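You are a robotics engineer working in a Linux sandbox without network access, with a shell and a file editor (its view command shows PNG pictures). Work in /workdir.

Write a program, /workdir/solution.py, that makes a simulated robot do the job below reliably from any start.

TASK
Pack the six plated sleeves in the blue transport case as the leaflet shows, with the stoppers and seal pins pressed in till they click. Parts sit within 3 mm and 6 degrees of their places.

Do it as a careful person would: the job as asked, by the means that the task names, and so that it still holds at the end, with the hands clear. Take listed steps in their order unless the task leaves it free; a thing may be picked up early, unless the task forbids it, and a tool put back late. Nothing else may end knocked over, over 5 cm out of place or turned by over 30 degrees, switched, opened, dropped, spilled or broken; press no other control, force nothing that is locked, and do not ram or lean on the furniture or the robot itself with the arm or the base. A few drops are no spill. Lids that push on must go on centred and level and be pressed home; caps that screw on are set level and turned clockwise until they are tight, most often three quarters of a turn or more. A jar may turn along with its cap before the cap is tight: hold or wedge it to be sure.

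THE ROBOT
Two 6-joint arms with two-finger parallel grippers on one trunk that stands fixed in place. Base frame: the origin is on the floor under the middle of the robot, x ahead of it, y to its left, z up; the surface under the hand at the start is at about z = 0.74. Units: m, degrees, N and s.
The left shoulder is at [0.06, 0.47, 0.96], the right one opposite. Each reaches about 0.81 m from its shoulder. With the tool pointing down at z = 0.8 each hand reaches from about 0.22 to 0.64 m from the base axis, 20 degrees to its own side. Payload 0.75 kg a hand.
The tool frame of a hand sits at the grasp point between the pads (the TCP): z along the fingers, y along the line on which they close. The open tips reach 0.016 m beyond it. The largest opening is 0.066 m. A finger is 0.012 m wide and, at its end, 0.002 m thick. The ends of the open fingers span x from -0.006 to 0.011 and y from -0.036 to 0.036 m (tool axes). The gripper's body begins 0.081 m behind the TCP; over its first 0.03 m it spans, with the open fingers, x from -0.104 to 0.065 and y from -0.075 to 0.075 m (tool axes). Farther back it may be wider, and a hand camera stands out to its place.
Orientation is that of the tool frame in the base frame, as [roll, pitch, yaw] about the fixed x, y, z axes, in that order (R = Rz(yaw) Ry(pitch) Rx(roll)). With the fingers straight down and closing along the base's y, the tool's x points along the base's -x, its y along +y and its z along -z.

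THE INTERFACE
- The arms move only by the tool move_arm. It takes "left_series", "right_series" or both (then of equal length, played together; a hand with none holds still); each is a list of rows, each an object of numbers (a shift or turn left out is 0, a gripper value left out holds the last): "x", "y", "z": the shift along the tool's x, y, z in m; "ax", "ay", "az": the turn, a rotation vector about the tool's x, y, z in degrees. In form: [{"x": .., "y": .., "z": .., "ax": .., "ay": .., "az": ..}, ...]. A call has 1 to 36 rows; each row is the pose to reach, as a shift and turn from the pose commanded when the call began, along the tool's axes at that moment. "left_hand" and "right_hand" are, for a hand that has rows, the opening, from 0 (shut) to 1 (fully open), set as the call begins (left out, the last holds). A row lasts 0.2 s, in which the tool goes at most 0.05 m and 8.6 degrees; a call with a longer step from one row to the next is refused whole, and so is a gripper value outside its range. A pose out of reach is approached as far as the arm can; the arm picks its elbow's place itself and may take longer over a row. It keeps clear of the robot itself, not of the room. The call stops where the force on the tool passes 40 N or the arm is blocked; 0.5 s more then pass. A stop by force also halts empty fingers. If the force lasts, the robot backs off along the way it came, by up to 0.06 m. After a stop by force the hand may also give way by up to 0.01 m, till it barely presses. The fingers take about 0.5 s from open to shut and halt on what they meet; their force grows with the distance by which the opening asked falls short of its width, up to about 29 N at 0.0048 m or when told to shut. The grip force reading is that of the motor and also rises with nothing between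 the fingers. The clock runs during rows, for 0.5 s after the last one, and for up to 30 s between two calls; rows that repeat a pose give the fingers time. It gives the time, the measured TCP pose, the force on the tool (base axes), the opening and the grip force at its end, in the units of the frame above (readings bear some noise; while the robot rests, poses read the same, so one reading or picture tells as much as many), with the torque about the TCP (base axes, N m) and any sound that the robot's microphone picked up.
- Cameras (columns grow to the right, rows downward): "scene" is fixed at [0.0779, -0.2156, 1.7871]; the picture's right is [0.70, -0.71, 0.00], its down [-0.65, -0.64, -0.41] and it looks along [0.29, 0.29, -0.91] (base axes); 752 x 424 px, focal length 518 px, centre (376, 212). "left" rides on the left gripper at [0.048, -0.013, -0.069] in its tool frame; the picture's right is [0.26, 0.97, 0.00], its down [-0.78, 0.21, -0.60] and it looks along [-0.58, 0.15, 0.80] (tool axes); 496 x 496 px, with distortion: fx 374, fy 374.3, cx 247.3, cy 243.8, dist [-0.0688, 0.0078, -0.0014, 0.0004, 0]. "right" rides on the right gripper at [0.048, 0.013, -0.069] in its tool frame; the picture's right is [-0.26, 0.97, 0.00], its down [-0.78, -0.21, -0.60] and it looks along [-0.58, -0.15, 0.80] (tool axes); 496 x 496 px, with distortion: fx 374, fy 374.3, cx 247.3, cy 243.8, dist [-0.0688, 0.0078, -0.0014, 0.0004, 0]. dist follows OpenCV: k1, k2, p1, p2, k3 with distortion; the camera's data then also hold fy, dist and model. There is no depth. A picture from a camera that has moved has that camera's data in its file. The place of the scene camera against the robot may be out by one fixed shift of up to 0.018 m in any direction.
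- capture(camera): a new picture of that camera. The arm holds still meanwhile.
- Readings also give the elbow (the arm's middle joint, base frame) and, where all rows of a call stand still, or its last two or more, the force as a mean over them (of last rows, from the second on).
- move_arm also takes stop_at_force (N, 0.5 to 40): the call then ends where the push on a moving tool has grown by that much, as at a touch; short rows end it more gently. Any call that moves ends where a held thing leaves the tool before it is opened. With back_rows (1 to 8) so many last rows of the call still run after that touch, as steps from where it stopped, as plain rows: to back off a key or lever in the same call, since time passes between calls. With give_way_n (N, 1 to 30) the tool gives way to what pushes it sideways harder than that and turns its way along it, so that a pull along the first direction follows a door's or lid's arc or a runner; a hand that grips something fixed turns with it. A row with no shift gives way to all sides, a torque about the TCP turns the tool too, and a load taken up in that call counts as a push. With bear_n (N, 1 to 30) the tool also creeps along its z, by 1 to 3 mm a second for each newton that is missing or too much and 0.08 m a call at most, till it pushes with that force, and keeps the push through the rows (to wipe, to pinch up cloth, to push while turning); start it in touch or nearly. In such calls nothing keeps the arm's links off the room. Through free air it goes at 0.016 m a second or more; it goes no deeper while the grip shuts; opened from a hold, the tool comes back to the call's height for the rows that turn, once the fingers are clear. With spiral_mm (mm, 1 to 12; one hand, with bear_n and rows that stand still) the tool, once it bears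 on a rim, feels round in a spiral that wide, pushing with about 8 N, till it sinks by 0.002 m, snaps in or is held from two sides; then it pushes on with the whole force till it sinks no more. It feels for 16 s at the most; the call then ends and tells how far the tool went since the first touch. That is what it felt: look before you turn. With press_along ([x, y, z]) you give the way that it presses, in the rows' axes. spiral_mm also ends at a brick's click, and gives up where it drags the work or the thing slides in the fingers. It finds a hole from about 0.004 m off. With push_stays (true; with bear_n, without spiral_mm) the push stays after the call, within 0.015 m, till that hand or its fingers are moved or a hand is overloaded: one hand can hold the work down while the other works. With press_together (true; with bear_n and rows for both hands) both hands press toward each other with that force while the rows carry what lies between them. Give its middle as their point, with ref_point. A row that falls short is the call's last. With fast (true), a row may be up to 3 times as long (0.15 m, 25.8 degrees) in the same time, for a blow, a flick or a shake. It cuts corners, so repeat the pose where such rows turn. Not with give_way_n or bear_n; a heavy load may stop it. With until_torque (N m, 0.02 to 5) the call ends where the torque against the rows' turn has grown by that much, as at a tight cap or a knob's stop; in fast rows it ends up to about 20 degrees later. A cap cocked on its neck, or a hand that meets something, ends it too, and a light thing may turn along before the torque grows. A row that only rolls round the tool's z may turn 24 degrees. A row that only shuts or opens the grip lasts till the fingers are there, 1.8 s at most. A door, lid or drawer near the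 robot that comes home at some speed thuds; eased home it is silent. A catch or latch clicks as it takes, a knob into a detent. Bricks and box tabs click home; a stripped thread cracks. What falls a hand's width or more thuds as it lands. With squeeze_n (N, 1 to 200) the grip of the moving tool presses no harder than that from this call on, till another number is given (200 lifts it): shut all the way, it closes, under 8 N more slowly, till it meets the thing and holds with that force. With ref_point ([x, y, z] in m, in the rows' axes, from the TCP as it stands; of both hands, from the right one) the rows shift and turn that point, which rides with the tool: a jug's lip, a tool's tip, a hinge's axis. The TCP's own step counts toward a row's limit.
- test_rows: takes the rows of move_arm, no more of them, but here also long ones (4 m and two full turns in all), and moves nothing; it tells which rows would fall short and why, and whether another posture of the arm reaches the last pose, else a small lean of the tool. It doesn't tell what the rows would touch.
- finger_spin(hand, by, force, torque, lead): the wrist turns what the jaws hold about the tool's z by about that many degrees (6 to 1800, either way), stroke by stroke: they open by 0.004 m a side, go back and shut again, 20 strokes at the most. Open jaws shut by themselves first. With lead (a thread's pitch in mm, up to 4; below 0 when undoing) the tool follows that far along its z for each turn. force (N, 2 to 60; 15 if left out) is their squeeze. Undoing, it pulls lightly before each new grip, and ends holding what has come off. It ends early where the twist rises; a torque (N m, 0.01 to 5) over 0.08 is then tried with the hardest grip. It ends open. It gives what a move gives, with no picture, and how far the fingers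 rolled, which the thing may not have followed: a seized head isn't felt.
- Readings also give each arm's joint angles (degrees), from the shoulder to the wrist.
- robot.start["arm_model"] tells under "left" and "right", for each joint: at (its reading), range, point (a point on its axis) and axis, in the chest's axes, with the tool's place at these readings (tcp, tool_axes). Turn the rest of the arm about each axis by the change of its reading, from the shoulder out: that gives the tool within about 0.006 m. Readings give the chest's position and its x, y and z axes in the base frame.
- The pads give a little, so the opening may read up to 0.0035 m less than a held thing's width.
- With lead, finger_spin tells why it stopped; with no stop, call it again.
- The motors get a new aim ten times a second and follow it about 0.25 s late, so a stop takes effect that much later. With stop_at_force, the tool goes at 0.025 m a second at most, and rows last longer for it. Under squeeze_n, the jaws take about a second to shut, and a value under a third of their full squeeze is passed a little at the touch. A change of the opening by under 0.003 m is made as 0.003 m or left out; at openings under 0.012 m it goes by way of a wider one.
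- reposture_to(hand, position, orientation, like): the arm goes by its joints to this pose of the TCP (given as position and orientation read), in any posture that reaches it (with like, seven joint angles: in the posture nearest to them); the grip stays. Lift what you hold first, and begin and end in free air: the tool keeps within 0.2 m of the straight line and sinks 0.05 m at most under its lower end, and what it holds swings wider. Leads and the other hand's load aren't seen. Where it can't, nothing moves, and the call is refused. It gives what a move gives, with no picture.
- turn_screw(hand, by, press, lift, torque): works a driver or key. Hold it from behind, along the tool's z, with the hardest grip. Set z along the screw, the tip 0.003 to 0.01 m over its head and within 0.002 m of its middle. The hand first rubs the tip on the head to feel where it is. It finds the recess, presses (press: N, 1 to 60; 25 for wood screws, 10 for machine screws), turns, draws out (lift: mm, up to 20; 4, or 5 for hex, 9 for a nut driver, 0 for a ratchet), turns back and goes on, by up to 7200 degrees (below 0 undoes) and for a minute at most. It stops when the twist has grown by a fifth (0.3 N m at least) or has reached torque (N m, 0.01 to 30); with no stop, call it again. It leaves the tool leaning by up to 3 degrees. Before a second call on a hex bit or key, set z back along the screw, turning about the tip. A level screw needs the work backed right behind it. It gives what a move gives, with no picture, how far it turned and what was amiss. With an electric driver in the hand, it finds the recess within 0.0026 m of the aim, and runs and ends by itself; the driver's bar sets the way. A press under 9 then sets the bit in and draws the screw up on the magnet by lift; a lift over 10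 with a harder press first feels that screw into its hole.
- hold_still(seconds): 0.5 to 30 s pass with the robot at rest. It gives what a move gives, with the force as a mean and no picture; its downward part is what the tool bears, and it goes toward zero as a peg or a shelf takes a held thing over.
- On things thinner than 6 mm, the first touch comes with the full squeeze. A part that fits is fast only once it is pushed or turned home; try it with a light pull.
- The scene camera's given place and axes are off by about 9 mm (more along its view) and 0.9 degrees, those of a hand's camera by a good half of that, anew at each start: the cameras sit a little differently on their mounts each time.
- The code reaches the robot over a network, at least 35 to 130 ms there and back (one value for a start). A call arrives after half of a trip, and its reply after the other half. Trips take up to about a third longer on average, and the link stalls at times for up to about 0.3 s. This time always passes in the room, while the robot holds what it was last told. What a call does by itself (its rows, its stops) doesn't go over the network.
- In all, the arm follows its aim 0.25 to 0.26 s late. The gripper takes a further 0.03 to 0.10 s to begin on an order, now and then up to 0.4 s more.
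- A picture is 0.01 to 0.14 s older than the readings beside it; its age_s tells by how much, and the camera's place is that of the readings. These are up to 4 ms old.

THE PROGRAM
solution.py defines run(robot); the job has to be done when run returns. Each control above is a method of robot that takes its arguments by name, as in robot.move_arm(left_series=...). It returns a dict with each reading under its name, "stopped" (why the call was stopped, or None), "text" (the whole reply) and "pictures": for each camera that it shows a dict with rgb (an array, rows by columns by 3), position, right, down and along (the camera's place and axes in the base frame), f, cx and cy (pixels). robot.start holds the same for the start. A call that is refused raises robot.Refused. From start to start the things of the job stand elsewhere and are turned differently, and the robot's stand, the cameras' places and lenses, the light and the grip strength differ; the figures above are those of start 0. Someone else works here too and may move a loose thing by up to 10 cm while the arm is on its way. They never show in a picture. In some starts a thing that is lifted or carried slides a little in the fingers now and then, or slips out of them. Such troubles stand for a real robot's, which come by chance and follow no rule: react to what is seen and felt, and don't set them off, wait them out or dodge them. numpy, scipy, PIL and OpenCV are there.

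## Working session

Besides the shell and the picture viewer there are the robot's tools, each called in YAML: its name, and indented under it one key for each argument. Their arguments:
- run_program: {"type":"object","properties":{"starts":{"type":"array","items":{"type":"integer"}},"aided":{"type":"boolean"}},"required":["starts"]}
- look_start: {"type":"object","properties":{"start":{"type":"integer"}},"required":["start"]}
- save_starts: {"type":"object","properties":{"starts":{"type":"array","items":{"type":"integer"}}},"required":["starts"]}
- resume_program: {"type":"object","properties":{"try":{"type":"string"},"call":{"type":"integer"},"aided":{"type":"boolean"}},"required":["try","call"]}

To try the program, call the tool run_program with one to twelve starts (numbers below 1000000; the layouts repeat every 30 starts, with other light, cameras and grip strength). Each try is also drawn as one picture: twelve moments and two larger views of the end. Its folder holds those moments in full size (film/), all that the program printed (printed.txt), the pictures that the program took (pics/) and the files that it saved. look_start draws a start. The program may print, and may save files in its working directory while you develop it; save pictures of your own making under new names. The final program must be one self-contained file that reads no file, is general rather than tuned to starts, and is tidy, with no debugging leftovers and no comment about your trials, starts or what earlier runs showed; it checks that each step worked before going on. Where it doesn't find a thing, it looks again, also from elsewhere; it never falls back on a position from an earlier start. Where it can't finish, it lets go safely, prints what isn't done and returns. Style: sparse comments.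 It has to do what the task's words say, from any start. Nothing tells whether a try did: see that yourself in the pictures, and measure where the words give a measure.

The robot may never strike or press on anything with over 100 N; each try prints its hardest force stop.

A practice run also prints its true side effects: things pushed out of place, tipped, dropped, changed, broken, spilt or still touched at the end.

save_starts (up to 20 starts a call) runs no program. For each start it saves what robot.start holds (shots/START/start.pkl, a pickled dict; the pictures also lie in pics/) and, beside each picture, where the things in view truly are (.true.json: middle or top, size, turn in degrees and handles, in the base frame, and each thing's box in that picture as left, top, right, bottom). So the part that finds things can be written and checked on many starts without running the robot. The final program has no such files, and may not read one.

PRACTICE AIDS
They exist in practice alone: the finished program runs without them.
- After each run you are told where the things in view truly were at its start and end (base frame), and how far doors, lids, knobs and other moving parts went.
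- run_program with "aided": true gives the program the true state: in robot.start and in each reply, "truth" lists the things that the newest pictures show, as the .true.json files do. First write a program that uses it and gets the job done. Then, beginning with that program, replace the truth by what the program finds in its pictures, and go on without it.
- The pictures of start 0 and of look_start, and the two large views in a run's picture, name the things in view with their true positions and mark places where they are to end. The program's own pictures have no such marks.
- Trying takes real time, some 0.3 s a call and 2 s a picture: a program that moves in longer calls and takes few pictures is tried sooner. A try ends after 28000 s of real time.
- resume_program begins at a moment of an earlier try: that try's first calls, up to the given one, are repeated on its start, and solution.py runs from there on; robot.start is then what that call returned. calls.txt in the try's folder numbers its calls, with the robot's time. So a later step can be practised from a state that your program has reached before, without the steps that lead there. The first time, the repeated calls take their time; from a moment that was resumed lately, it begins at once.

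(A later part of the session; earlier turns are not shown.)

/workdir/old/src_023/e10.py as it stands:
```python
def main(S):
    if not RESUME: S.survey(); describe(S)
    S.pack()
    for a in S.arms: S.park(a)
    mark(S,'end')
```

```bash
cd /workdir && cat src/e_space.py src/f_scene.py src/g_plan.py
```

```text
# ---------------------------------------------------------------- free space

MARGINS = np.array([1.5, 4, 8, 15]) * MM
CELL, ORIGIN, CELLS = 0.0015, np.array([0.0, -0.8]), (660, 1070)


def wire(solid, step):
    """Points along the edges of a solid with eight corners, ordered as box gives them."""
    pairs = [(i, i | bit) for i in range(8) for bit in (1, 2, 4) if not i & bit]
    return np.vstack([np.linspace(solid[i], solid[j], int(norm(solid[i] - solid[j]) / step) + 2) for i, j in pairs])


BLADE = wire(np.vstack([box((-1.6, 9), (0, 1.9), (16,)), box((-22, 21), (5.7, 26.2), (-41,))]), 4.5) * MM
KNUCKLE = wire(box((-27, 31), (6, 28), (-62, -43)), 15) * MM
BODY = np.vstack([wire(box((-37, 41), 77, (-98, -68)), 20), wire(box((41, 66), 25, (-100, -70)), 25),
                  wire(box((-120, -37), 26, (-150, -92)), 28), wire(box(28, 28, (-230, -100)), 45)]) * MM


def hand_points(width):
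    finger = np.vstack([BLADE, KNUCKLE]) + [0, width / 2, 0]
    return np.vstack(mirrored(finger, 1)), BODY


@functools.cache
def skin(shape, step=0.008):
    """Points that outline a shape closely enough for collision and sight tests."""
    points = []
    for solid in shape.solids + shape.plain:
        low, high = solid.min(0), solid.max(0)
        inside = np.array(grid(*[np.linspace(a, b, int((b - a) / 0.02) + 3)[1:-1] for a, b in zip(low[:2], high)], low[2:3])).T
        points += [wire(solid, step) if len(solid) == 8 else solid, inside]
    points = np.vstack(points)
    return points[np.unique(np.round(points / step * 1.5), axis=0, return_index=True)[1]]


class Terrain:
    """Height maps of the parts, grown by each of the margins."""

    def __init__(self, parts):
        self.maps = np.full((len(MARGINS),) + CELLS, TABLE + 0.0012, np.float32)
        for part in parts:
            if part.patches is None or not np.array_equal(part.patches[0], part.pose):
                part.patches = part.pose.copy(), list(self.patches(part))
            for window, heights in part.patches[1]:
                self.maps[window] = np.maximum(self.maps[window], heights)

    @staticmethod
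    def patches(part):
        for solid, planes in zip(part.shape.solids + part.shape.plain, part.shape.planes):
            corners, planes = apply(part.pose, solid), planes @ inv(part.pose)
            low, high = (np.clip((c[:2] - ORIGIN) / CELL, 0, CELLS).astype(int)
                         for c in (corners.min(0) - 0.022, corners.max(0) + 0.022))
            x, y = (ORIGIN[k] + CELL * np.arange(low[k], high[k], dtype=np.float32) for k in (0, 1))
            top = np.zeros((len(MARGINS), len(x), len(y)), np.float32) + corners[:, 2].max() + MARGINS[:, None, None]
            bottom = np.zeros_like(top)
            for a, b, c, d in planes:
                z = (MARGINS[:, None, None] - a * x[:, None] - b * y - d) / (c if abs(c) > 1e-4 else 1e-4)
                top, bottom = (np.minimum(top, z), bottom) if c > -1e-4 else (top, np.maximum(bottom, z))
            yield np.s_[:, low[0]:high[0], low[1]:high[1]], np.where(top > bottom, top, 0)

    def room(self, poses, points):
        """For each pose, how many of the margins its points keep."""
        rooms, points = np.zeros(len(poses), int), np.c_[points, np.ones(len(points))].T.astype(np.float32)
        for k in range(0, len(poses), 200):
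            x, y, z = (shift(*-ORIGIN) @ poses[k:k + 200])[:, :3].astype(np.float32).swapaxes(0, 1) @ points
            i, j = (np.clip(c / CELL + 0.5, 0, n - 1).astype(int) for c, n in zip((x, y), CELLS))
            rooms[k:k + 200] = (z > self.maps.reshape(len(MARGINS), -1).take(i * CELLS[1] + j, 1)).all(-1).sum(0)
        return rooms

    def hand_room(self, poses, width):
        fingers, body = hand_points(width)
        room = self.room(poses, body)
        room = np.where(room > 2, room, 0)
        room[room > 0] = np.minimum(room[room > 0], self.room(poses[room > 0], fingers))
        return room


# ---------------------------------------------------------------- knowing the table

ON_TABLE = spread((10, 10, 0.6), (0.25, 0.25, 15))
IN_RACK = spread((3, 3, 0.5), (1.5, 1.5, 1))
UNSEEN = Part(Shape('anything', None, [box((100, 990), 790, (0, 110)), box((670, 990), 790, (0, 280))]), on_table(0, 0))
STAND = Part(Shape('stand', None, [box((0, 205), 790, (0, 85)), *mirrored(box((0, 140), (300, 640), (0, 125)), 1),
                                   *mirrored(box((0, 125), (405, 535), (0, 260)), 1)]), on_table(0, 0))
WANTED = {HOOD: 1, RACK: 1, BLOCK: 1, SLEEVE: 6, STOPPER: 6, PIN: 2, LONG: 1, SHORT: 2}


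class Scene:
    """Where things are, and how to move the hands among them."""

    def __init__(self, robot):
        self.robot = robot
        self.arms = [Arm(robot, 'left'), Arm(robot, 'right')]
        self.parts, self.case = [UNSEEN], None
        self.sightings = []

    def all(self, shape):
        return [part for part in self.parts if part.shape is shape]

    def packed(self, shape):
        return [part for part in self.all(shape) if part.holder]

    def loose(self, shape):
        return [part for part in self.all(shape) if not part.holder]

    def held(self):
        return [arm.load for arm in self.arms if arm.load]

    def others(self, *parts):
        return [part for part in self.parts if part not in parts and part is not UNSEEN]

    def terrain(self, *without):
        gone = [*without, *self.held()]
        return Terrain([STAND] + [part for part in self.parts if part not in gone and part.holder not in gone])

    def route(self, arm, T, terrain):
        """Joint angles up, across and down to a pose, no higher than is needed."""
        here = arm.tool()
        points = np.vstack(hand_points(arm.width) + ((apply(arm.grasp, skin(arm.load.shape)),) if arm.load else ()))
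        for lift in (0, 0.01, 0.02, 0.035, 0.05, 0.07, 0.1, 0.13, 0.17, 0.22, 0.28):
            top = max(here[2, 3], T[2, 3]) + lift
            up, down = (arm.within_reach(shift(z=np.linspace(0, top - P[2, 3], int((top - P[2, 3]) / 0.015) + 2)) @ P)
                        for P in (here, T))
            span = max(abs(down[-1] - up[-1]) / [3, 3, 4, 6, 6, 7])
            across = up[-1] + np.outer(ease(int(span) + 1), down[-1] - up[-1])
            swept = arm.tool(np.linspace(up[-1], down[-1], 3 * int(span) + 2))
            safe = norm((T - here)[:2, 3]) < 0.09 or apply(swept, points)[..., 2].min() > TABLE + 0.066
            if safe and terrain.room(swept, points).min() == len(MARGINS):
                break
        return [*(up[1:] if top - here[2, 3] > MM else []), *across, *(down[-2::-1] if top - T[2, 3] > MM else [])]

    def travel(self, arm, T, width=None):
        for other in self.arms:
            if other is not arm and not other.parked:
                self.park(other)
        arm.parked = False
        for _ in range(3):
            if arm.follow(self.route(arm, T, self.terrain()), learn=arm.in_step, width=width):
                return arm.in_step or arm.sync()
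        raise Trouble(f'the {arm.side} arm is blocked')

    def park(self, arm):
        T = shift(*arm.shoulder[:2], 1.0) @ turn('z', -5 * arm.sign) @ shift(0.25) @ aim(0, 0)
        if arm.follow(self.route(arm, T, self.terrain()), learn=arm.in_step) and not arm.in_step:
            arm.sync()
        arm.parked = True

    def see(self, arm, of_fingers=False):
        view = View(arm, self.robot.capture(camera=arm.side)['pictures'][arm.side], of_fingers)
        if arm.load:
            arm.load.pose = arm.tool(view.q) @ arm.grasp
        return view

    def vantages(self, arm, part, turns, distances, width, where=None):
        """Reachable, free tool poses that show a part: poses, shares in sight and distances."""
        points = apply(part.pose if where is None else where, skin(part.shape))
        points = points[::len(points) // 60 + 1]
        k, d, up, side = grid(range(len(turns)), distances, (-0.05, -0.25, -0.42), (-0.2, 0, 0.2))
        ray = np.c_[side, up, np.ones(len(up))]
        aimed = apply(arm.mount, ray / norm(ray, axis=1, keepdims=True) * d[:, None])
        T = shift(*points.mean(0)) @ pose(turns[k, :3, :3]) @ shift(*-aimed.T)
        q = arm.joints(T)
        keep = (arm.slack(q) > 4) & (q[:, 4] > 17)
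        keep[keep] = self.terrain().hand_room(T[keep], width) == len(MARGINS)
        if arm.load and keep.any():
            keep[keep] = self.terrain().room(T[keep], apply(arm.grasp, skin(arm.load.shape))) == len(MARGINS)
        T, d = T[keep], d[keep]
        local = apply(inv(T), points).reshape(-1, 3)
        C = apply(inv(arm.mount), local)
        shown = (abs(C[:, :2]).max(1) < 0.62 * C[:, 2])
        screens = [Part(Shape('fingers', 'black', [s / MM for s in finger_solids(width)]), np.eye(4))]
        for screen in screens + ([Part(arm.load.shape, arm.grasp)] if arm.load else []):
            shown[shown] = ~blocks(screen, arm.mount[:3, 3], local[shown], 0.001)
        shown = shown.reshape(len(T), len(points))
        best = np.argsort(d - shown.mean(1))[:max(40, len(turns))]
        for i in best:
            for other in self.others(part, arm.load):
                if other.holder is not part:
                    shown[i] &= ~blocks(other, apply(T[i] @ arm.mount, np.zeros(3)), points, 0)
        return T[best], shown[best].mean(1), d[best]

    def facing(self, arm, point):
        return np.degrees(np.arctan2(*(point - arm.shoulder)[1::-1]))

    def tour(self, arm, part, count, distances):
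        """Views of a part from postures that differ as much as they can."""
        azimuth, tilt, lean, roll = grid((-30, 0, 30), (-15, 0, 15, 30, 45), (-10, 10), (-80, -40, 0, 40, 80, 130, -130))
        turns = aim(self.facing(arm, part.centre) + azimuth, tilt) @ turn('x', lean) @ turn('z', roll)
        T, shares, _ = self.vantages(arm, part, turns, distances, arm.width)
        T = T[shares >= 0.8 * shares.max(initial=0)]
        q, chosen = arm.joints(T) * [3, 2, 1.5, 1, 1.5, 0.8], [0]
        for _ in range(min(count, len(T)) - 1):
            chosen.append(norm(q[:, None] - q[chosen], axis=2).min(1).argmax())
        for i in sorted(chosen[:len(T)], key=lambda i: q[i, 5]):
            self.travel(arm, T[i])
            yield self.see(arm)

    def overview(self, swing=0):
        views = []
        for arm in self.arms:
            for azimuth, r in ((10, 0.25), (-20, 0.25), (-48, 0.25), (-72, 0.3), (-55, 0.47), (-30, 0.45), (-5, 0.45)):
                T = shift(*arm.shoulder[:2], 1.0) @ turn('z', arm.sign * azimuth + swing / 3) @ shift(r) @ aim(swing, 0)
                self.travel(arm, T, None if arm.load else OPENING)
                views.append(self.see(arm))
        return views

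    def learn_hands(self):
        for arm in self.arms:
            self.park(arm)
        for arm in self.arms:
            views = []
            for azimuth, width in ((-20, OPENING), (-5, 0.03), (10, 0.008), (-40, 0.045), (-60, OPENING)):
                self.travel(arm, shift(*arm.shoulder[:2], 0.95) @ turn('z', arm.sign * azimuth) @ shift(0.28) @ aim(0, -10), width)
                views.append((self.see(arm, of_fingers=True), arm.width))
            if not arm.woods or not find_mount(arm, views):
                raise Trouble(f'the {arm.side} camera shows no table or no fingers')

    def sight_case(self, view, rough=False):
        """Adds a sighting of the case, if the view gives a good one."""
        where = self.case.pose
        if rough:
            signed = (view.score('blue', view.image) * view.free)[::2, ::2].astype(np.float32)
            uv = view.pixels(apply(view.from_world @ where, CASE.solids[0].mean(0)))
            guess = view.guess(CASE, pose(where[:3, :3]), uv, view.paint(CASE.solids, view.from_world @ where, 2).sum(), signed)
            where = guess[1] if guess else where
        fit = Fit(CASE, where, [view], [], where, spread(15, 4), (20, 10, 5, 3, 3), spread(0, 0))
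        if fit.hits > 70 and fit.share > 0.7:
            self.sightings.append(sighting(view, fit))
            return fit

    def recalibrate(self, views):
        place, misses = calibrate(self.arms, self.sightings, [*self.case.pose[:2, 3], yaw_of(self.case.pose)])
        self.case.pose = on_table(*place)
        for view in views:
            view.update()
        return misses

    def learn_arms(self, views):
        """Calibrates the arms on the case; tells whether all sightings agree, as they do if it stood still."""
        def verify(view, where):
            fit = Fit(CASE, where, [view], [], where, spread((20, 20, 12), (3, 3, 10)), (20, 10, 5, 3))
            return fit if fit.hits > 90 and fit.share > 0.7 and abs(fit.pose[2, 3] - TABLE) < 0.04 else None

        found = next(search(CASE, views, [], verify), None)
        if found is None:
            return False
        self.case, self.sightings = Part(CASE, on_table(*found.pose[:2, 3], yaw_of(found.pose))), []
        for arm in self.arms[::-1]:
            for view in self.tour(arm, self.case, 12, (0.24, 0.28, 0.33)):
                if self.sight_case(view, rough=True) and len(self.sightings) % 4 == 0:
                    self.recalibrate([])
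            if sum(s[0] is arm for s in self.sightings) < 5:
                return False
        self.recalibrate(views)
        for view in views:
            self.sight_case(view)
        return np.percentile(self.recalibrate(views), 90) < 6

    def find_leaflet(self, views):
        x, y = grid(np.arange(0.5, 0.9, 0.004), np.arange(-0.7, 0.7, 0.004))
        total, count = 0, 0.5
        for view in views:
            uv = view.pixels(apply(view.from_world, np.c_[x, y, np.full(len(x), TABLE)])).reshape(100, -1, 2)
            seen = view.shows(uv)
            total, count = total + seen * view.score('white', sample(view.image, np.clip(uv, 0, 999))), count + seen
        white, best = (total / count).astype(np.float32), (0,)
        for yaw in range(-30, 31):
            u, v, _ = apply(turn('z', -yaw), np.c_[np.array(grid(range(-40, 41), range(-62, 63))).T * 4, np.zeros(81 * 125)]).T
            template = np.where((0 < u) & (abs(v) < 210), 1, -1) * (abs(u) < 24) * (abs(v) < 245)
            match = cv2.filter2D(white, -1, template.reshape(81, 125).astype(np.float32), borderType=cv2.BORDER_CONSTANT)[:75]
            best = max(best, (match.max(), x[match.argmax()], y[match.argmax()], yaw))
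        return [Part(LEAFLET, on_table(*best[1:]))] if best[0] > 500 else []

    def settled_fit(self, shape, where, views, others, doubt=ON_TABLE):
        centre = apply(where, shape.centre)
        views = [v for v in views if norm(v.pose[:3, 3] - centre) < 0.6 and
                 v.shows(v.pixels(apply(v.from_world @ where, shape.corners))).any()]
        views = sorted(views, key=lambda v: norm(v.pose[:3, 3] - centre))[:6]
        return Fit(shape, where, views, others, shift(*centre), doubt) if views else None

    def discover(self, shape, views):
        """Adds the parts of a shape that are still missing and that the views show on the table."""
        known, found = self.others(), []

        def rivals(where):
            return [part for part in found if norm(part.centre - apply(where, shape.centre)) < 0.022]

        def verify(_, where):
            fit = self.settled_fit(shape, where, views, known + [part for part in found if part not in rivals(where)])
            return fit if fit and fit.hits >= 16 and fit.share > 0.55 else None

        for fit in search(shape, views, known, verify):
            part, beaten = Part(shape, fit.pose), rivals(fit.pose)
            part.merit = fit.merit
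            if all(rival.merit < part.merit for rival in beaten) and all(norm(part.centre - old.centre) > 0.015 for old in self.all(shape)):
                found = [other for other in found if other not in beaten] + [part]
        self.parts += sorted(found, key=lambda part: -part.merit)[:self.lacking(shape)]

    def find_dividers(self, views):
        """Dividers are too thin to be searched for; they are tried in the slots of the rack."""
        for rack in self.all(RACK):
            options = []
            for yaw in (0, 180):
                options.append([])
                for shape, slots in ((LONG, (0.035,)), (SHORT, (0, -0.035))):
                    places = [rack.pose @ turn('z', yaw) @ shift(0, y, 0.008) for y in slots]
                    fits = [self.settled_fit(shape, where, views, self.others(), IN_RACK) for where in places
                            if all(norm((part.pose - where)[:2, 3]) > 0.02 for part in self.loose(shape))]
                    fits = sorted((fit for fit in fits if fit and fit.hits > 15 and fit.share > 0.3), key=lambda fit: -fit.merit)
                    options[-1] += [(shape, fit) for fit in fits[:self.lacking(shape)]]
            best = max(options, key=lambda fits: sum(fit.hits - 0.3 * fit.sought for _, fit in fits))
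            dbg('   dividers', [[(f.hits, f.sought) for _, f in o] for o in options])
            self.parts += [Part(shape, fit.pose) for shape, fit in best]

    def lacking(self, shape):
        return WANTED[shape] - len(self.all(shape))

    def take_stock(self, views):
        """Looks for whatever is missing; tells whether all is there."""
        for shape in WANTED:
            if self.lacking(shape) and shape not in DIVIDERS:
                self.discover(shape, views)
        if any(map(self.lacking, DIVIDERS)):
            self.find_dividers(views)
        return not any(map(self.lacking, WANTED))

    def survey(self):
        self.learn_hands()
        for swing in (0, 30, -30, 0):
            views = self.overview(swing)
            if self.learn_arms(views):
                break
            dbg('TROUBLE calibration')
        else:
            raise Trouble('the cameras do not make out the case')
        self.parts += [self.case] + self.find_leaflet(views)
        for swing in (30, -30):
            if self.take_stock(views):
                break
            views += self.overview(swing)
        else:
            self.take_stock(views)
        self.parts.remove(UNSEEN)


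# ---------------------------------------------------------------- grasps and moves

TIP = np.array([3.7, 0, 16]) * MM
FLOOR, PLUGGED = 0.004, 0.048
CARRY = 3.5
SKEWS = 0, -7, 7, -14, 14, -21, 21, -28, 28, -35, 35


class Grips:
    """Ways to hold a shape: tool poses in its frame, their costs, and the turns that leave it the same."""

    def __init__(self, ways, spins, width, opening, rise):
        x, y, z, azimuth, tilt, self.cost = np.array(ways, float).T
        self.poses = shift(x * MM, y * MM, z * MM) @ aim(azimuth, tilt) @ shift(*-TIP)
        self.spins = turn('z', np.array(spins, float))
        self.width, self.loose, self.opening, self.rise = np.array([width, width + 10, opening, rise]) * MM


def sine(degrees):
    return abs(np.sin(np.radians(degrees)))


def steepness(tilt):
    return (tilt / 40) ** 2 + 0.3 * (tilt < 0)


TILTS, ROUND = np.r_[-55:50:5, 47.5:61:2.5], range(0, 360, 10)
GRIPS = {
    CASE: Grips([(x, -45, 29, 0, t, steepness(t) / 2 + abs(x) / 30) for x in (-45, 0, 45) for t in TILTS if t * x > -1500 and t * x < 2100] +
                [(-67.5, y, 29, 90, t, steepness(t) / 2 + 1.5) for y in (-22, 22) for t in TILTS if -800 < t * y < 1100] +
                [(x, -45, 29, 180, t, steepness(t) / 2 + abs(x) / 30) for x in (-45, 0, 45) for t in TILTS if t * x < 1500 and t * x > -2100] +
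                [(-67.5, y, 29, -90, t, steepness(t) / 2 + 1.5) for y in (-22, 22) for t in TILTS if -1100 < t * y < 800],
                (0, 180), 3, 20, 30),
    LONG: Grips([(x, 0, 24, 0, t, steepness(t) + c) for x, c in ((0, 0), (-11, 0), (-34, 0.5), (-44, 1.2), (11, 0.3)) for t in TILTS],
                (0, 180), 3, 18, 50),
    SHORT: Grips([(x, 0, 24, 0, t, steepness(t) + c) for x, c in ((-14, 0), (-20, 0.1), (14, 0.6), (20, 0.7)) for t in TILTS],
                 (0, 180), 3, 18, 50),
    SLEEVE: Grips([(0, 0, 50, 0, t, steepness(t)) for t in TILTS], ROUND, 34, 50, 70),
    STOPPER: Grips([(0, 0, 15 + 4 * sine(t), 0, t, steepness(t)) for t in TILTS], ROUND, 13.4, 30, 30),
    HOOD: Grips([(x, 0, 69 + 4 * sine(t), 0, t, steepness(t) + abs(x) / 15) for x in (0, -18) for t in TILTS], (0, 180), 16, 36, 65),
    PIN: Grips([(1.5 * np.sin(np.radians(t)), 0, 24, 0, t, abs(abs(t) - 40) / 30 + 2.5 * (-60 < t < 0)) for t in range(-140, 141, 5)],
               ROUND, 17.3, 32, 30),
}


class Move:
    """One arm takes a part with a grasp and puts it at a pose: a goal, or a spot on the way."""

    def __init__(self, arm, part, choice, skew, target, goal, cost):
        self.arm, self.part, self.choice, self.skew = arm, part, choice, skew
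        self.target, self.goal, self.cost = target, goal, cost
        self.grasp = GRIPS[part.shape].spins[choice[1]] @ GRIPS[part.shape].poses[choice[0]]
        self.opening = opening(part.shape, skew)

    def reach(self, where):
        """The pose of the tool for taking the part from a pose."""
        return skewed(where @ self.grasp, self.skew)


def skewed(T, degrees):
    return about(apply(T, TIP), degrees) @ T if degrees else T


def opening(shape, skew):
    return min(GRIPS[shape].opening + abs(skew) * 0.0008, OPENING)


def strain(arm, T, width, rise, terrain):
    """How awkward each tool pose is; infinite if it is out of reach or in collision."""
    cost = np.full(T.shape[:-2], np.inf)
    ok = T[..., 2, 2] < -0.45
    q = arm.joints(T[ok])
    reached = (arm.slack(q) > 2) & (arm.slack(arm.joints(shift(z=rise) @ T[ok])) > 0)
    ok[ok], q = reached, q[reached]
    cost[ok] = (np.array([np.inf, 1.5, 0.5, 0.15, 0])[terrain.hand_room(T[ok], width)]
                + (np.maximum(78 - q[:, 2], 0) / 24) ** 2 + (np.maximum(q[:, 1] - 52, 0) / 12) ** 2
                + (np.maximum(32 - q[:, 4], 0) / 14) ** 2 + (q[:, 3] / 70) ** 2 + (q[:, 5] / 150) ** 2)
    return cost


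def holds(arm, shape, states, terrain, width, skew=0):
    """For each pose of a shape and each grasp: the least cost, and the spin that gives it."""
    grips = GRIPS[shape]
    T = np.asarray(states)[:, None, None] @ grips.spins @ grips.poses[:, None]
    level = abs(T[..., 2, 1]) < 0.12
    cost = np.full(level.shape, np.inf)
    cost[level] = strain(arm, skewed(T[level], skew), width, grips.rise, terrain)
    return cost.min(2), cost.argmin(2)


def pickups(arm, part, terrain):
    """For each grasp: the least cost of taking a part, the spin and the skew.

    Fingers that close askew turn the part into line, which helps where it lies too far for a square grasp.
    """
    shape, tables = part.shape, []
    skews = np.array(SKEWS if shape is HOOD or lean_of(part.pose) > 45 else [0])
    for skew in skews:
        cost, spin = holds(arm, shape, [part.pose], terrain, opening(shape, skew), skew)
        if skew:
            swept = shift(z=0.003) @ about(part.centre, [skew / 2, skew]) @ part.pose
            cost += 3 + abs(skew) / 8 + 4 * (terrain.room(swept, skin(shape)).min() < 2)
        tables.append((cost[0], spin[0]))
    cost, spin = np.swapaxes(tables, 0, 1)
    best = cost.argmin(0), np.arange(cost.shape[1])
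    return cost[best], spin[best].astype(int), skews[best[0]]


def free_spots(shape, terrain, number, keep_off=None):
    """Resting poses with room around them, spread over the middle of the table."""
    x, y, k = grid(np.arange(0.28, 0.6, 0.02), np.arange(-0.4, 0.41, 0.02), range(len(shape.rests)))
    order = np.argsort(np.hypot(x - 0.38, y / 2) + np.random.default_rng(0).uniform(0, 0.15, len(x)))[:3000]
    T = on_table(x[order], y[order]) @ np.array(shape.rests)[k[order]]
    for ground in (terrain, keep_off) if keep_off else (terrain,):
        T = T[ground.room(shift(z=0.002) @ T, skin(shape)) == len(MARGINS)]
    return list(T[:number])


def plan(arms, part, goals, terrain, relays=True):
    """The first move of the cheapest way to bring a part to one of the goals."""
    shape, grips = part.shape, GRIPS[part.shape]
    arms = [arm for arm in arms if arm.load in (None, part)]
    picks = [pickups(arm, part, terrain) for arm in arms]
    chance, best = np.random.default_rng(part.failures), None
    for number in (0, 60) if relays and shape not in DIVIDERS else (0,):
        states = [part.pose, *goals, *(free_spots(shape, terrain, number) if number else [])]
        ends = slice(1, len(goals) + 1)
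        tables = [holds(arm, shape, states, terrain, grips.opening) for arm in arms]
        for arm, (cost, spin), pick in zip(arms, tables, picks):
            cost[0], spin[0] = pick[:2]
            cost[ends], spin[ends] = holds(arm, shape, goals, terrain, grips.loose)
            cost += chance.uniform(0, 0.4 * min(part.failures, 4), cost.shape)
            if any(other.load for other in arms):
                cost[0] = np.inf
            if arm.load:
                cost[0, arm.choice[0]], spin[0] = 0, arm.choice[1]
        queue, done = [(0, 0, ())], set()
        while queue:
            total, i, first = heapq.heappop(queue)
            if 0 < i <= len(goals):
                a, g, j = first
                taken, put = tables[a][1][[0, j], g]
                target = states[j] @ grips.spins[put] @ inv(grips.spins[taken])
                best = Move(arms[a], part, (g, taken), picks[a][2][g], target, j - 1 if j <= len(goals) else None, total)
                break
            if i in done:
                continue
            done.add(i)
            for a, (cost, _) in enumerate(tables):
                legs = cost[i] + cost + grips.cost + CARRY
                for j in np.flatnonzero(np.isfinite(legs.min(1))):
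                    heapq.heappush(queue, (total + legs[j].min(), j, first or (a, legs[j].argmin(), j)))
        if best and best.cost < 2 * CARRY + 1:
            break
    return best


def seats(shape):
    """Where the parts of a shape belong, in the frame of the case."""
    cells = [shift(x, y, FLOOR) for x in (-0.045, 0, 0.045) for y in (-0.0225, 0.0225)]
    return {LONG: [shift(z=FLOOR)], SHORT: [shift(x, 0, FLOOR) @ turn('z', 90) for x in (-0.0225, 0.0225)],
            SLEEVE: cells, STOPPER: [cell @ shift(z=PLUGGED) for cell in cells], HOOD: [shift(z=0.02)],
            PIN: [shift(x, 0, 0.0087) for x in (-0.097, 0.097)]}[shape]
```

```bash
cd /workdir && cat src/h_work.py src/dev.py src/e10.py
```

```text
# ---------------------------------------------------------------- handling parts

IN_HAND = spread((1.5, 0.4, 1.5), (1.5, 4, 1.5))
UNCLICKED = {STOPPER: 0.002, PIN: 0.011}
ENTRY = {SLEEVE: 0.036, STOPPER: 0.0105, HOOD: 0.058, PIN: 0.015}


def slid(part, where):
    """The pose of a part with the place and heading of a measured pose."""
    moved = where @ inv(part.pose)
    return shift(*apply(moved, part.centre)[:2]) @ turn('z', yaw_of(moved)) @ shift(*-part.centre[:2]) @ part.pose


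class Handler(Scene):
    """Takes parts up and puts them down, by sight."""

    def looks(self, part):
        """The shape by which a part shows best, and the parts that may hide it."""
        if part is self.case and self.packed(HOOD):
            return CLOSED, self.others(part, *self.packed(HOOD))
        if part.shape is SLEEVE and part.holder:
            return BORE, self.others(part)
        return part.shape, self.others(part)

    def measure(self, part, view, where):
        shape, others = self.looks(part)
        spun = 0.01 if part.shape in SMALL and lean_of(where) < 20 else 3
        lean = 1.2 if shape in DIVIDERS else 0.4
        fit = Fit(shape, where, [view], others, shift(*apply(where, shape.centre)),
                  spread((4, 4, 1.5), (lean, lean, spun)), (24, 12, 6, 3, 3), spread(0, 0))
        dbg('   measure', view.n, shape.name, fit.hits, fit.sought, pr(twist(fit.change)), 'sd', np.sqrt(np.diag(fit.doubt))[:3] * 1e3)
        return fit

    def locate(self, part, view):
        """The pose of a part as this view has it, so that the arm's errors there cancel."""
        if view is None:
            return part.pose
        where = self.locate(part.holder, view) @ part.place if part.holder else part.pose
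        fit = self.measure(part, view, where)
        if fit.sought > 24 and fit.share < 0.35:
            raise Lost(part)
        if fit.hits < 14 or fit.share < 0.5:
            return where
        part.pose = slid(part, fit.pose)
        return fit.pose

    def check_grasp(self, arm, view):
        part, frame = arm.load, arm.tool() @ shift(*TIP)
        same, near, far = (Fit(part.shape, part.pose, [view], self.others(part), frame, IN_HAND * scale, reaches, spread(0, 0))
                           for scale, reaches in ((0.05, (4, 3)), (1, (16, 8, 4, 3)), (9, (40, 24, 12, 6, 3))))
        best = same
        for fit, least in ((near, 2), (far, 7)):
            if fit.hits - 0.3 * fit.sought > best.hits - 0.22 * best.sought + least:
                best = fit
        dbg('   in hand', view.n, part.shape.name, [(f.hits, f.sought) for f in (same, near, far)], pr(twist(best.change)), 'w', arm.width)
        if best.hits > 20:
            arm.grasp, part.pose = inv(arm.tool()) @ best.pose, best.pose

    def look_at(self, arm, part, near, width=None):
        """Goes to where a part shows well, with the hand turned much as at a given pose."""
        tilt, azimuth = grid((0, -12, -24, 12), (0, -20, 20))
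        turns = turn('z', azimuth) @ near @ turn('y', -tilt)
        T, shares, d = self.vantages(arm, part, turns, 0.13 + part.shape.radius * np.array([0.6, 1.2]), width or arm.width)
        if not len(T):
            return None
        away = np.degrees(norm(untwist(inv(T) @ near)[:, 3:], axis=1))
        self.travel(arm, T[np.argmax(shares - d - away / 150)], width)
        return self.see(arm)

    def reach_for(self, move):
        """Brings the open fingers round a part; gives the part's pose as this arm sees it."""
        arm, part = move.arm, move.part
        self.locate(part, self.look_at(arm, part, move.reach(part.pose), move.opening))
        above = apply(part.pose, part.shape.corners)[:, 2].max() - apply(part.pose @ move.grasp, TIP)[2] + 0.016
        self.travel(arm, shift(z=above) @ move.reach(part.pose), move.opening)
        seen = self.locate(part, self.see(arm))
        T = move.reach(seen)
        arm.settle(shift(z=above - 0.007) @ T, TIP, (1.2, 1.2, 2.5), 1.2, 4)
        arm.line(shift(z=0.001) @ T, 0.006)
        if arm.height(T, TIP) > 0.007:
            raise Lost(part)
        arm.settle(T, TIP, (0.8, 0.8, 1), 1, 5)
        return seen

    @staticmethod
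    def close_on(move, seen):
        arm, part, T = move.arm, move.part, move.reach(seen)
        arm.grip(0)
        dbg('   gripped', arm.width, 'skew', move.skew, pr(inv(T @ shift(*TIP)) @ arm.tool() @ shift(*TIP)), 'q', arm.q)
        if abs(arm.width - GRIPS[part.shape].width) > 0.004 or arm.width < SHUT:
            arm.grip(move.opening)
            raise Lost(part)
        # The pads centre the part between them and square it up; the rest of the offset stays.
        offset = untwist(shift(*-TIP) @ inv(arm.tool()) @ T @ shift(*TIP)) * [1, 0, 1, 0, 1, 0]
        arm.grasp = shift(*TIP) @ twist(offset) @ shift(*-TIP) @ inv(move.grasp)
        arm.load, arm.choice = part, move.choice
        part.holder, part.place = None, arm.tool() @ arm.grasp

    def take(self, move):
        arm = move.arm
        self.close_on(move, self.reach_for(move))
        arm.line(shift(z=0.03) @ arm.tool(), 0.006)
        self.check_grasp(arm, self.see(arm))

    def drag(self, move, place, foot=0):
        """Shifts a part a little, barely lifted, to a place; what it stands on lies foot below it."""
        arm, part, holder = move.arm, move.part, move.part.holder
        seen = self.reach_for(move)
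        target = seen @ inv(part.place) @ place
        self.close_on(move, seen)
        self.bring(arm, shift(z=0.004) @ seen)
        self.bring(arm, shift(z=0.003) @ target, learn=False)
        arm.settle(shift(z=0.002) @ target @ inv(arm.grasp), apply(arm.grasp, [0, 0, -foot]), (0.4, 0.4, 1), 0.6)
        self.release(arm, holder)

    def line_up(self, move, offset, guide=None):
        """Holds the load at an offset from its target; gives the target as this arm sees it on the guiding part."""
        arm, target = move.arm, move.target
        seat, planned = guide and inv(guide.pose) @ target, target @ move.grasp
        self.travel(arm, target @ offset @ inv(arm.grasp))
        for _ in range(3):
            view = self.see(arm)
            self.check_grasp(arm, view)
            if guide:
                target = self.locate(guide, view) @ seat
                move.target = guide.pose @ seat
            if move.part.shape in SMALL:
                target = target @ turn('z', yaw_of(inv(target) @ planned @ arm.grasp))
            off = untwist(inv(target @ offset) @ arm.load.pose)
            dbg('   off', pr(twist(off)))
            if norm(off[:2]) < 0.003 and norm(off[3:]) < 0.04:
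                break
            self.hold_at(arm, target @ offset, tries=3)
        return target

    @staticmethod
    def hold_at(arm, where, **options):
        arm.settle(where @ inv(arm.grasp), arm.grasp[:3, 3], **options)

    @staticmethod
    def bring(arm, where, **options):
        arm.line(where @ inv(arm.grasp), 0.005, **options)
        dbg('    bring', pr(inv(where) @ arm.tool() @ arm.grasp), 'Fz', arm.force[2])

    @staticmethod
    def lower(arm, where):
        return arm.lower(where @ inv(arm.grasp), arm.grasp[:3, 3])

    @staticmethod
    def release(arm, holder=None):
        part, arm.load = arm.load, None
        part.holder = holder
        part.pose = arm.tool() @ arm.grasp
        arm.grip(GRIPS[part.shape].loose)
        arm.line(shift(z=0.035) @ arm.tool(), 0.006, learn=False)

    def set_down(self, move):
        arm = move.arm
        target = self.line_up(move, inv(move.target) @ shift(z=0.016) @ move.target)
        self.bring(arm, shift(z=0.005) @ target)
        self.hold_at(arm, shift(z=0.004) @ target, mm=(1.5, 1.5, 2), degrees=1.2, tries=4)
        left = self.lower(arm, target)
        if left > 0.005 + 0.1 * move.part.shape.radius:
            raise Trouble(f'something lies under the {move.part.shape.name}')
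        if left > 0.003:
            self.bring(arm, target, learn=False)
        self.release(arm)
        move.part.pose = target

    def slot_in(self, move):
        """A divider goes in with one corner first, which then feels for the wall."""
        arm, half = move.arm, move.part.shape.corners[:, 0].max()
        side = -np.sign((move.target @ inv(arm.grasp) @ arm.mount - move.target)[:3, 3] @ move.target[:3, 0])

        def leaning(inward, z, rise=0.007):
            return shift(side * (half - inward), 0, z) @ turn('y', side * np.degrees(rise / 2 / half)) @ shift(-side * half)

        target = self.line_up(move, leaning(0.0025, 0.048), self.case)
        self.hold_at(arm, target @ leaning(0.0025, 0.04), degrees=0.6)
        self.bring(arm, target @ leaning(0.0025, 0.0335), wiggle=False)
        self.bring(arm, target @ leaning(-0.0015, 0.033), learn=False, wiggle=False)
        self.bring(arm, target @ leaning(-0.002, 0.031, 0), learn=False, wiggle=False)
        if self.lower(arm, target @ leaning(-0.0015, -0.001, 0)) > 0.004:
            raise Trouble(f'the {move.part.shape.name} does not slide in')

    def stand_in(self, move):
        arm = move.arm
        target = self.line_up(move, shift(z=ENTRY[SLEEVE] + 0.013), self.case)
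        self.hold_at(arm, shift(z=ENTRY[SLEEVE] + 0.005) @ target, mm=(0.8, 0.8, 2))
        if self.lower(arm, shift(z=ENTRY[SLEEVE] - 0.006) @ target) > 0.003:
            raise Trouble('the sleeve does not enter its cell')
        self.bring(arm, shift(z=0.005) @ target)
        if arm.height(target @ inv(arm.grasp), arm.grasp[:3, 3]) > 0.011:
            raise Trouble('something lies in the cell')
        self.hold_at(arm, shift(z=0.002) @ target)

    def press_in(self, move):
        """After each miss it looks again and aims a little aside, since the parts are too light to feel along."""
        arm, part = move.arm, move.part
        inside, pitch = (0.005, 0.0005) if part.shape is STOPPER else (0.013, 0.0011)
        guide = self.case if part.shape is PIN else min(self.packed(SLEEVE), key=lambda s: norm((s.pose - move.target)[:2, 3]))
        arm.snaps = 0
        for k in 5 * (part.failures % 3) + np.arange(5):
            target = self.line_up(move, shift(z=ENTRY[part.shape] + 0.013), guide)
            # A push drifts away from the shoulder.
            inward = apply(turn('z', self.facing(arm, target[:3, 3])), [-0.0005, 0, 0])
            target = shift(*inward + apply(turn('z', 137.5 * k), [pitch * np.sqrt(k), 0, 0])) @ target
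            self.hold_at(arm, shift(z=ENTRY[part.shape] + 0.003) @ target)
            left = self.lower(arm, shift(z=0.002) @ target) + 0.002
            dbg('   HOP', part.shape.name, k, '%.1f' % (left * 1e3))
            if left < inside:
                arm.press(arm.grasp[:3, 3], left + 0.005)
            if arm.snaps:
                return
        raise Trouble(f'the {part.shape.name} does not click in')

    def cover(self, move):
        arm = move.arm
        target = self.line_up(move, shift(z=ENTRY[HOOD] + 0.013))
        self.hold_at(arm, shift(z=ENTRY[HOOD] + 0.004) @ target, mm=(1, 1, 2))
        if self.lower(arm, shift(z=0.027) @ target) < 0.004:
            self.hold_at(arm, shift(z=0.025) @ target, degrees=(0.6, 0.6, 0.35))
            if self.lower(arm, shift(z=-0.001) @ target) < 0.005:
                return
        raise Trouble('the hood does not slide on')

import builtins, pickle, time, traceback, io, base64
def dbg(*a):
    with open('out.txt','a') as f: builtins.print(*a,file=f)
np.set_printoptions(precision=2,suppress=True,linewidth=220)
SHAPES={s.name:s for s in(CASE,LONG,SHORT,SLEEVE,STOPPER,HOOD,PIN,RACK,BLOCK,LEAFLET)}
class Recorder:
    def __init__(s,r,n=0): s.r=r; s.start=r.start; s.Refused=r.Refused; s.log=[('start',{},r.start,'')]; s.tag=''; s.n=n; s.marks={}; s.shots=[]; s.t0=time.time()
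    def __getattr__(s,n):
        def f(**k):
            x=getattr(s.r,n)(**k); s.n+=1; s.log.append((n,k,small(x),s.n)); s.now=x.get('time_s') or vars(s).get('now')
            if n=='move_arm':
                odd=[l for l in x['text'].split('\n') if 'reach' in l or not l.startswith(('left','right','chest','time_s','stop'))]
                if x['stopped'] or odd: dbg('   [call %d]'%s.n,x['stopped'],str(odd)[:300])
            return x
        return f
def small(x):
    x=dict(x); x['pictures']={c:dict(p,rgb=cv2.imencode('.jpg',p['rgb'],[1,97,cv2.IMWRITE_JPEG_SAMPLING_FACTOR,cv2.IMWRITE_JPEG_SAMPLING_FACTOR_444])[1]) for c,p in (x.get('pictures') or {}).items()}
    return x
def freeze(o):
    def conv(x):
        if isinstance(x,Shape): return ('S',x.name)
        if isinstance(x,Recorder): return ('R',)
        if isinstance(x,(Part,Arm)):
            k=id(x)
            if k not in table: table[k]=None; table[k]=(type(x).__name__,{a:conv(None if a=='patches' else b) for a,b in vars(x).items()})
            return ('O',k)
        if isinstance(x,np.ndarray): return ('A',x.tolist())
        if isinstance(x,(list,tuple)): return ('L',[conv(y) for y in x])
        if isinstance(x,dict): return ('D',[(conv(a),conv(b)) for a,b in x.items()])
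        return ('V',x.item() if isinstance(x,np.generic) else x)
    table={}; return conv(dict(vars(o))),table
def thaw(data,robot):
    top,table=data; made={}
    def conv(x):
        t=x[0]
        if t=='S': return SHAPES[x[1]]
        if t=='R': return robot
        if t=='O':
            if x[1] not in made:
                c,d=table[x[1]]; made[x[1]]=o=object.__new__(globals()[c]); o.__dict__.update({a:conv(b) for a,b in d.items()})
            return made[x[1]]
        if t=='A': return np.array(x[1])
        if t=='L': return [conv(y) for y in x[1]]
        if t=='D': return {conv(a):conv(b) for a,b in x[1]}
        return x[1]
    o=object.__new__(Packer); o.__dict__.update(conv(top))
    for p in o.parts: p.merit=0
    return o
def mark(S,text=''):
    S.robot.marks[S.robot.n]=freeze(S); dbg('== call',S.robot.n,'t',vars(S.robot).get('now'),'real %.0f'%(time.time()-S.robot.t0),text)
_see=Scene.see
def see(S,arm,*a,**k):
    v=_see(S,arm,*a,**k); v.n=S.robot.n
    S.robot.shots.append((S.robot.n,arm.side,freeze(S)) if UNSEEN not in S.parts else (S.robot.n,arm.side,None)); return v
Scene.see=see
def truth(S,*names):
    T=S.robot.capture(camera='scene').get('truth') or []
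    T=T['things'] if isinstance(T,dict) else T
    c=[t for t in T if 'case' in t['name']]
    for t in T:
        if c and any(n in t['name'] for n in names):
            d=apply(turn('z',-c[0]['yaw']),np.array(t['centre'])-c[0]['centre'])*1e3
            if abs(d[:2]).max()<130: dbg('   TRUE',t['name'],d,t['yaw']-c[0]['yaw'],t['foot_top_z'])
def print(*a): builtins.print(*a); dbg('PRINT',*a)
def run(robot):
    r=Recorder(robot,RESUME[0] if RESUME else 0)
    try:
        if RESUME: S=thaw(pickle.loads(base64.b64decode(RESUME[1])),r)
        else: S=Packer(r)
        main(S)
    except Exception:
        dbg(traceback.format_exc()); builtins.print(traceback.format_exc().splitlines()[-1])
    finally:
def describe(S):
    for a in S.arms:
        c=a.calibration; d=untwist(a.mount)
        dbg(a.side,'off',c[:6],'mount',d[:3]*1e3,np.degrees(d[3:]),'n',sum(s[0] is a for s in S.sightings))
    dbg('  '.join('%s(%.0f %.0f %.0f y%.0f)'%(p.shape.name,*p.centre*1e3,yaw_of(p.pose)) for p in S.parts))
def pr(T): x=untwist(T); return np.r_[x[:3]*1e3,np.degrees(x[3:])].round(1)
def main(S):
    try:
        if not RESUME: S.survey(); describe(S)
        S.pack()
    except (Trouble,S.robot.Refused) as t: print('Giving up:',t)
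    S.finish(); mark(S,'end')
```

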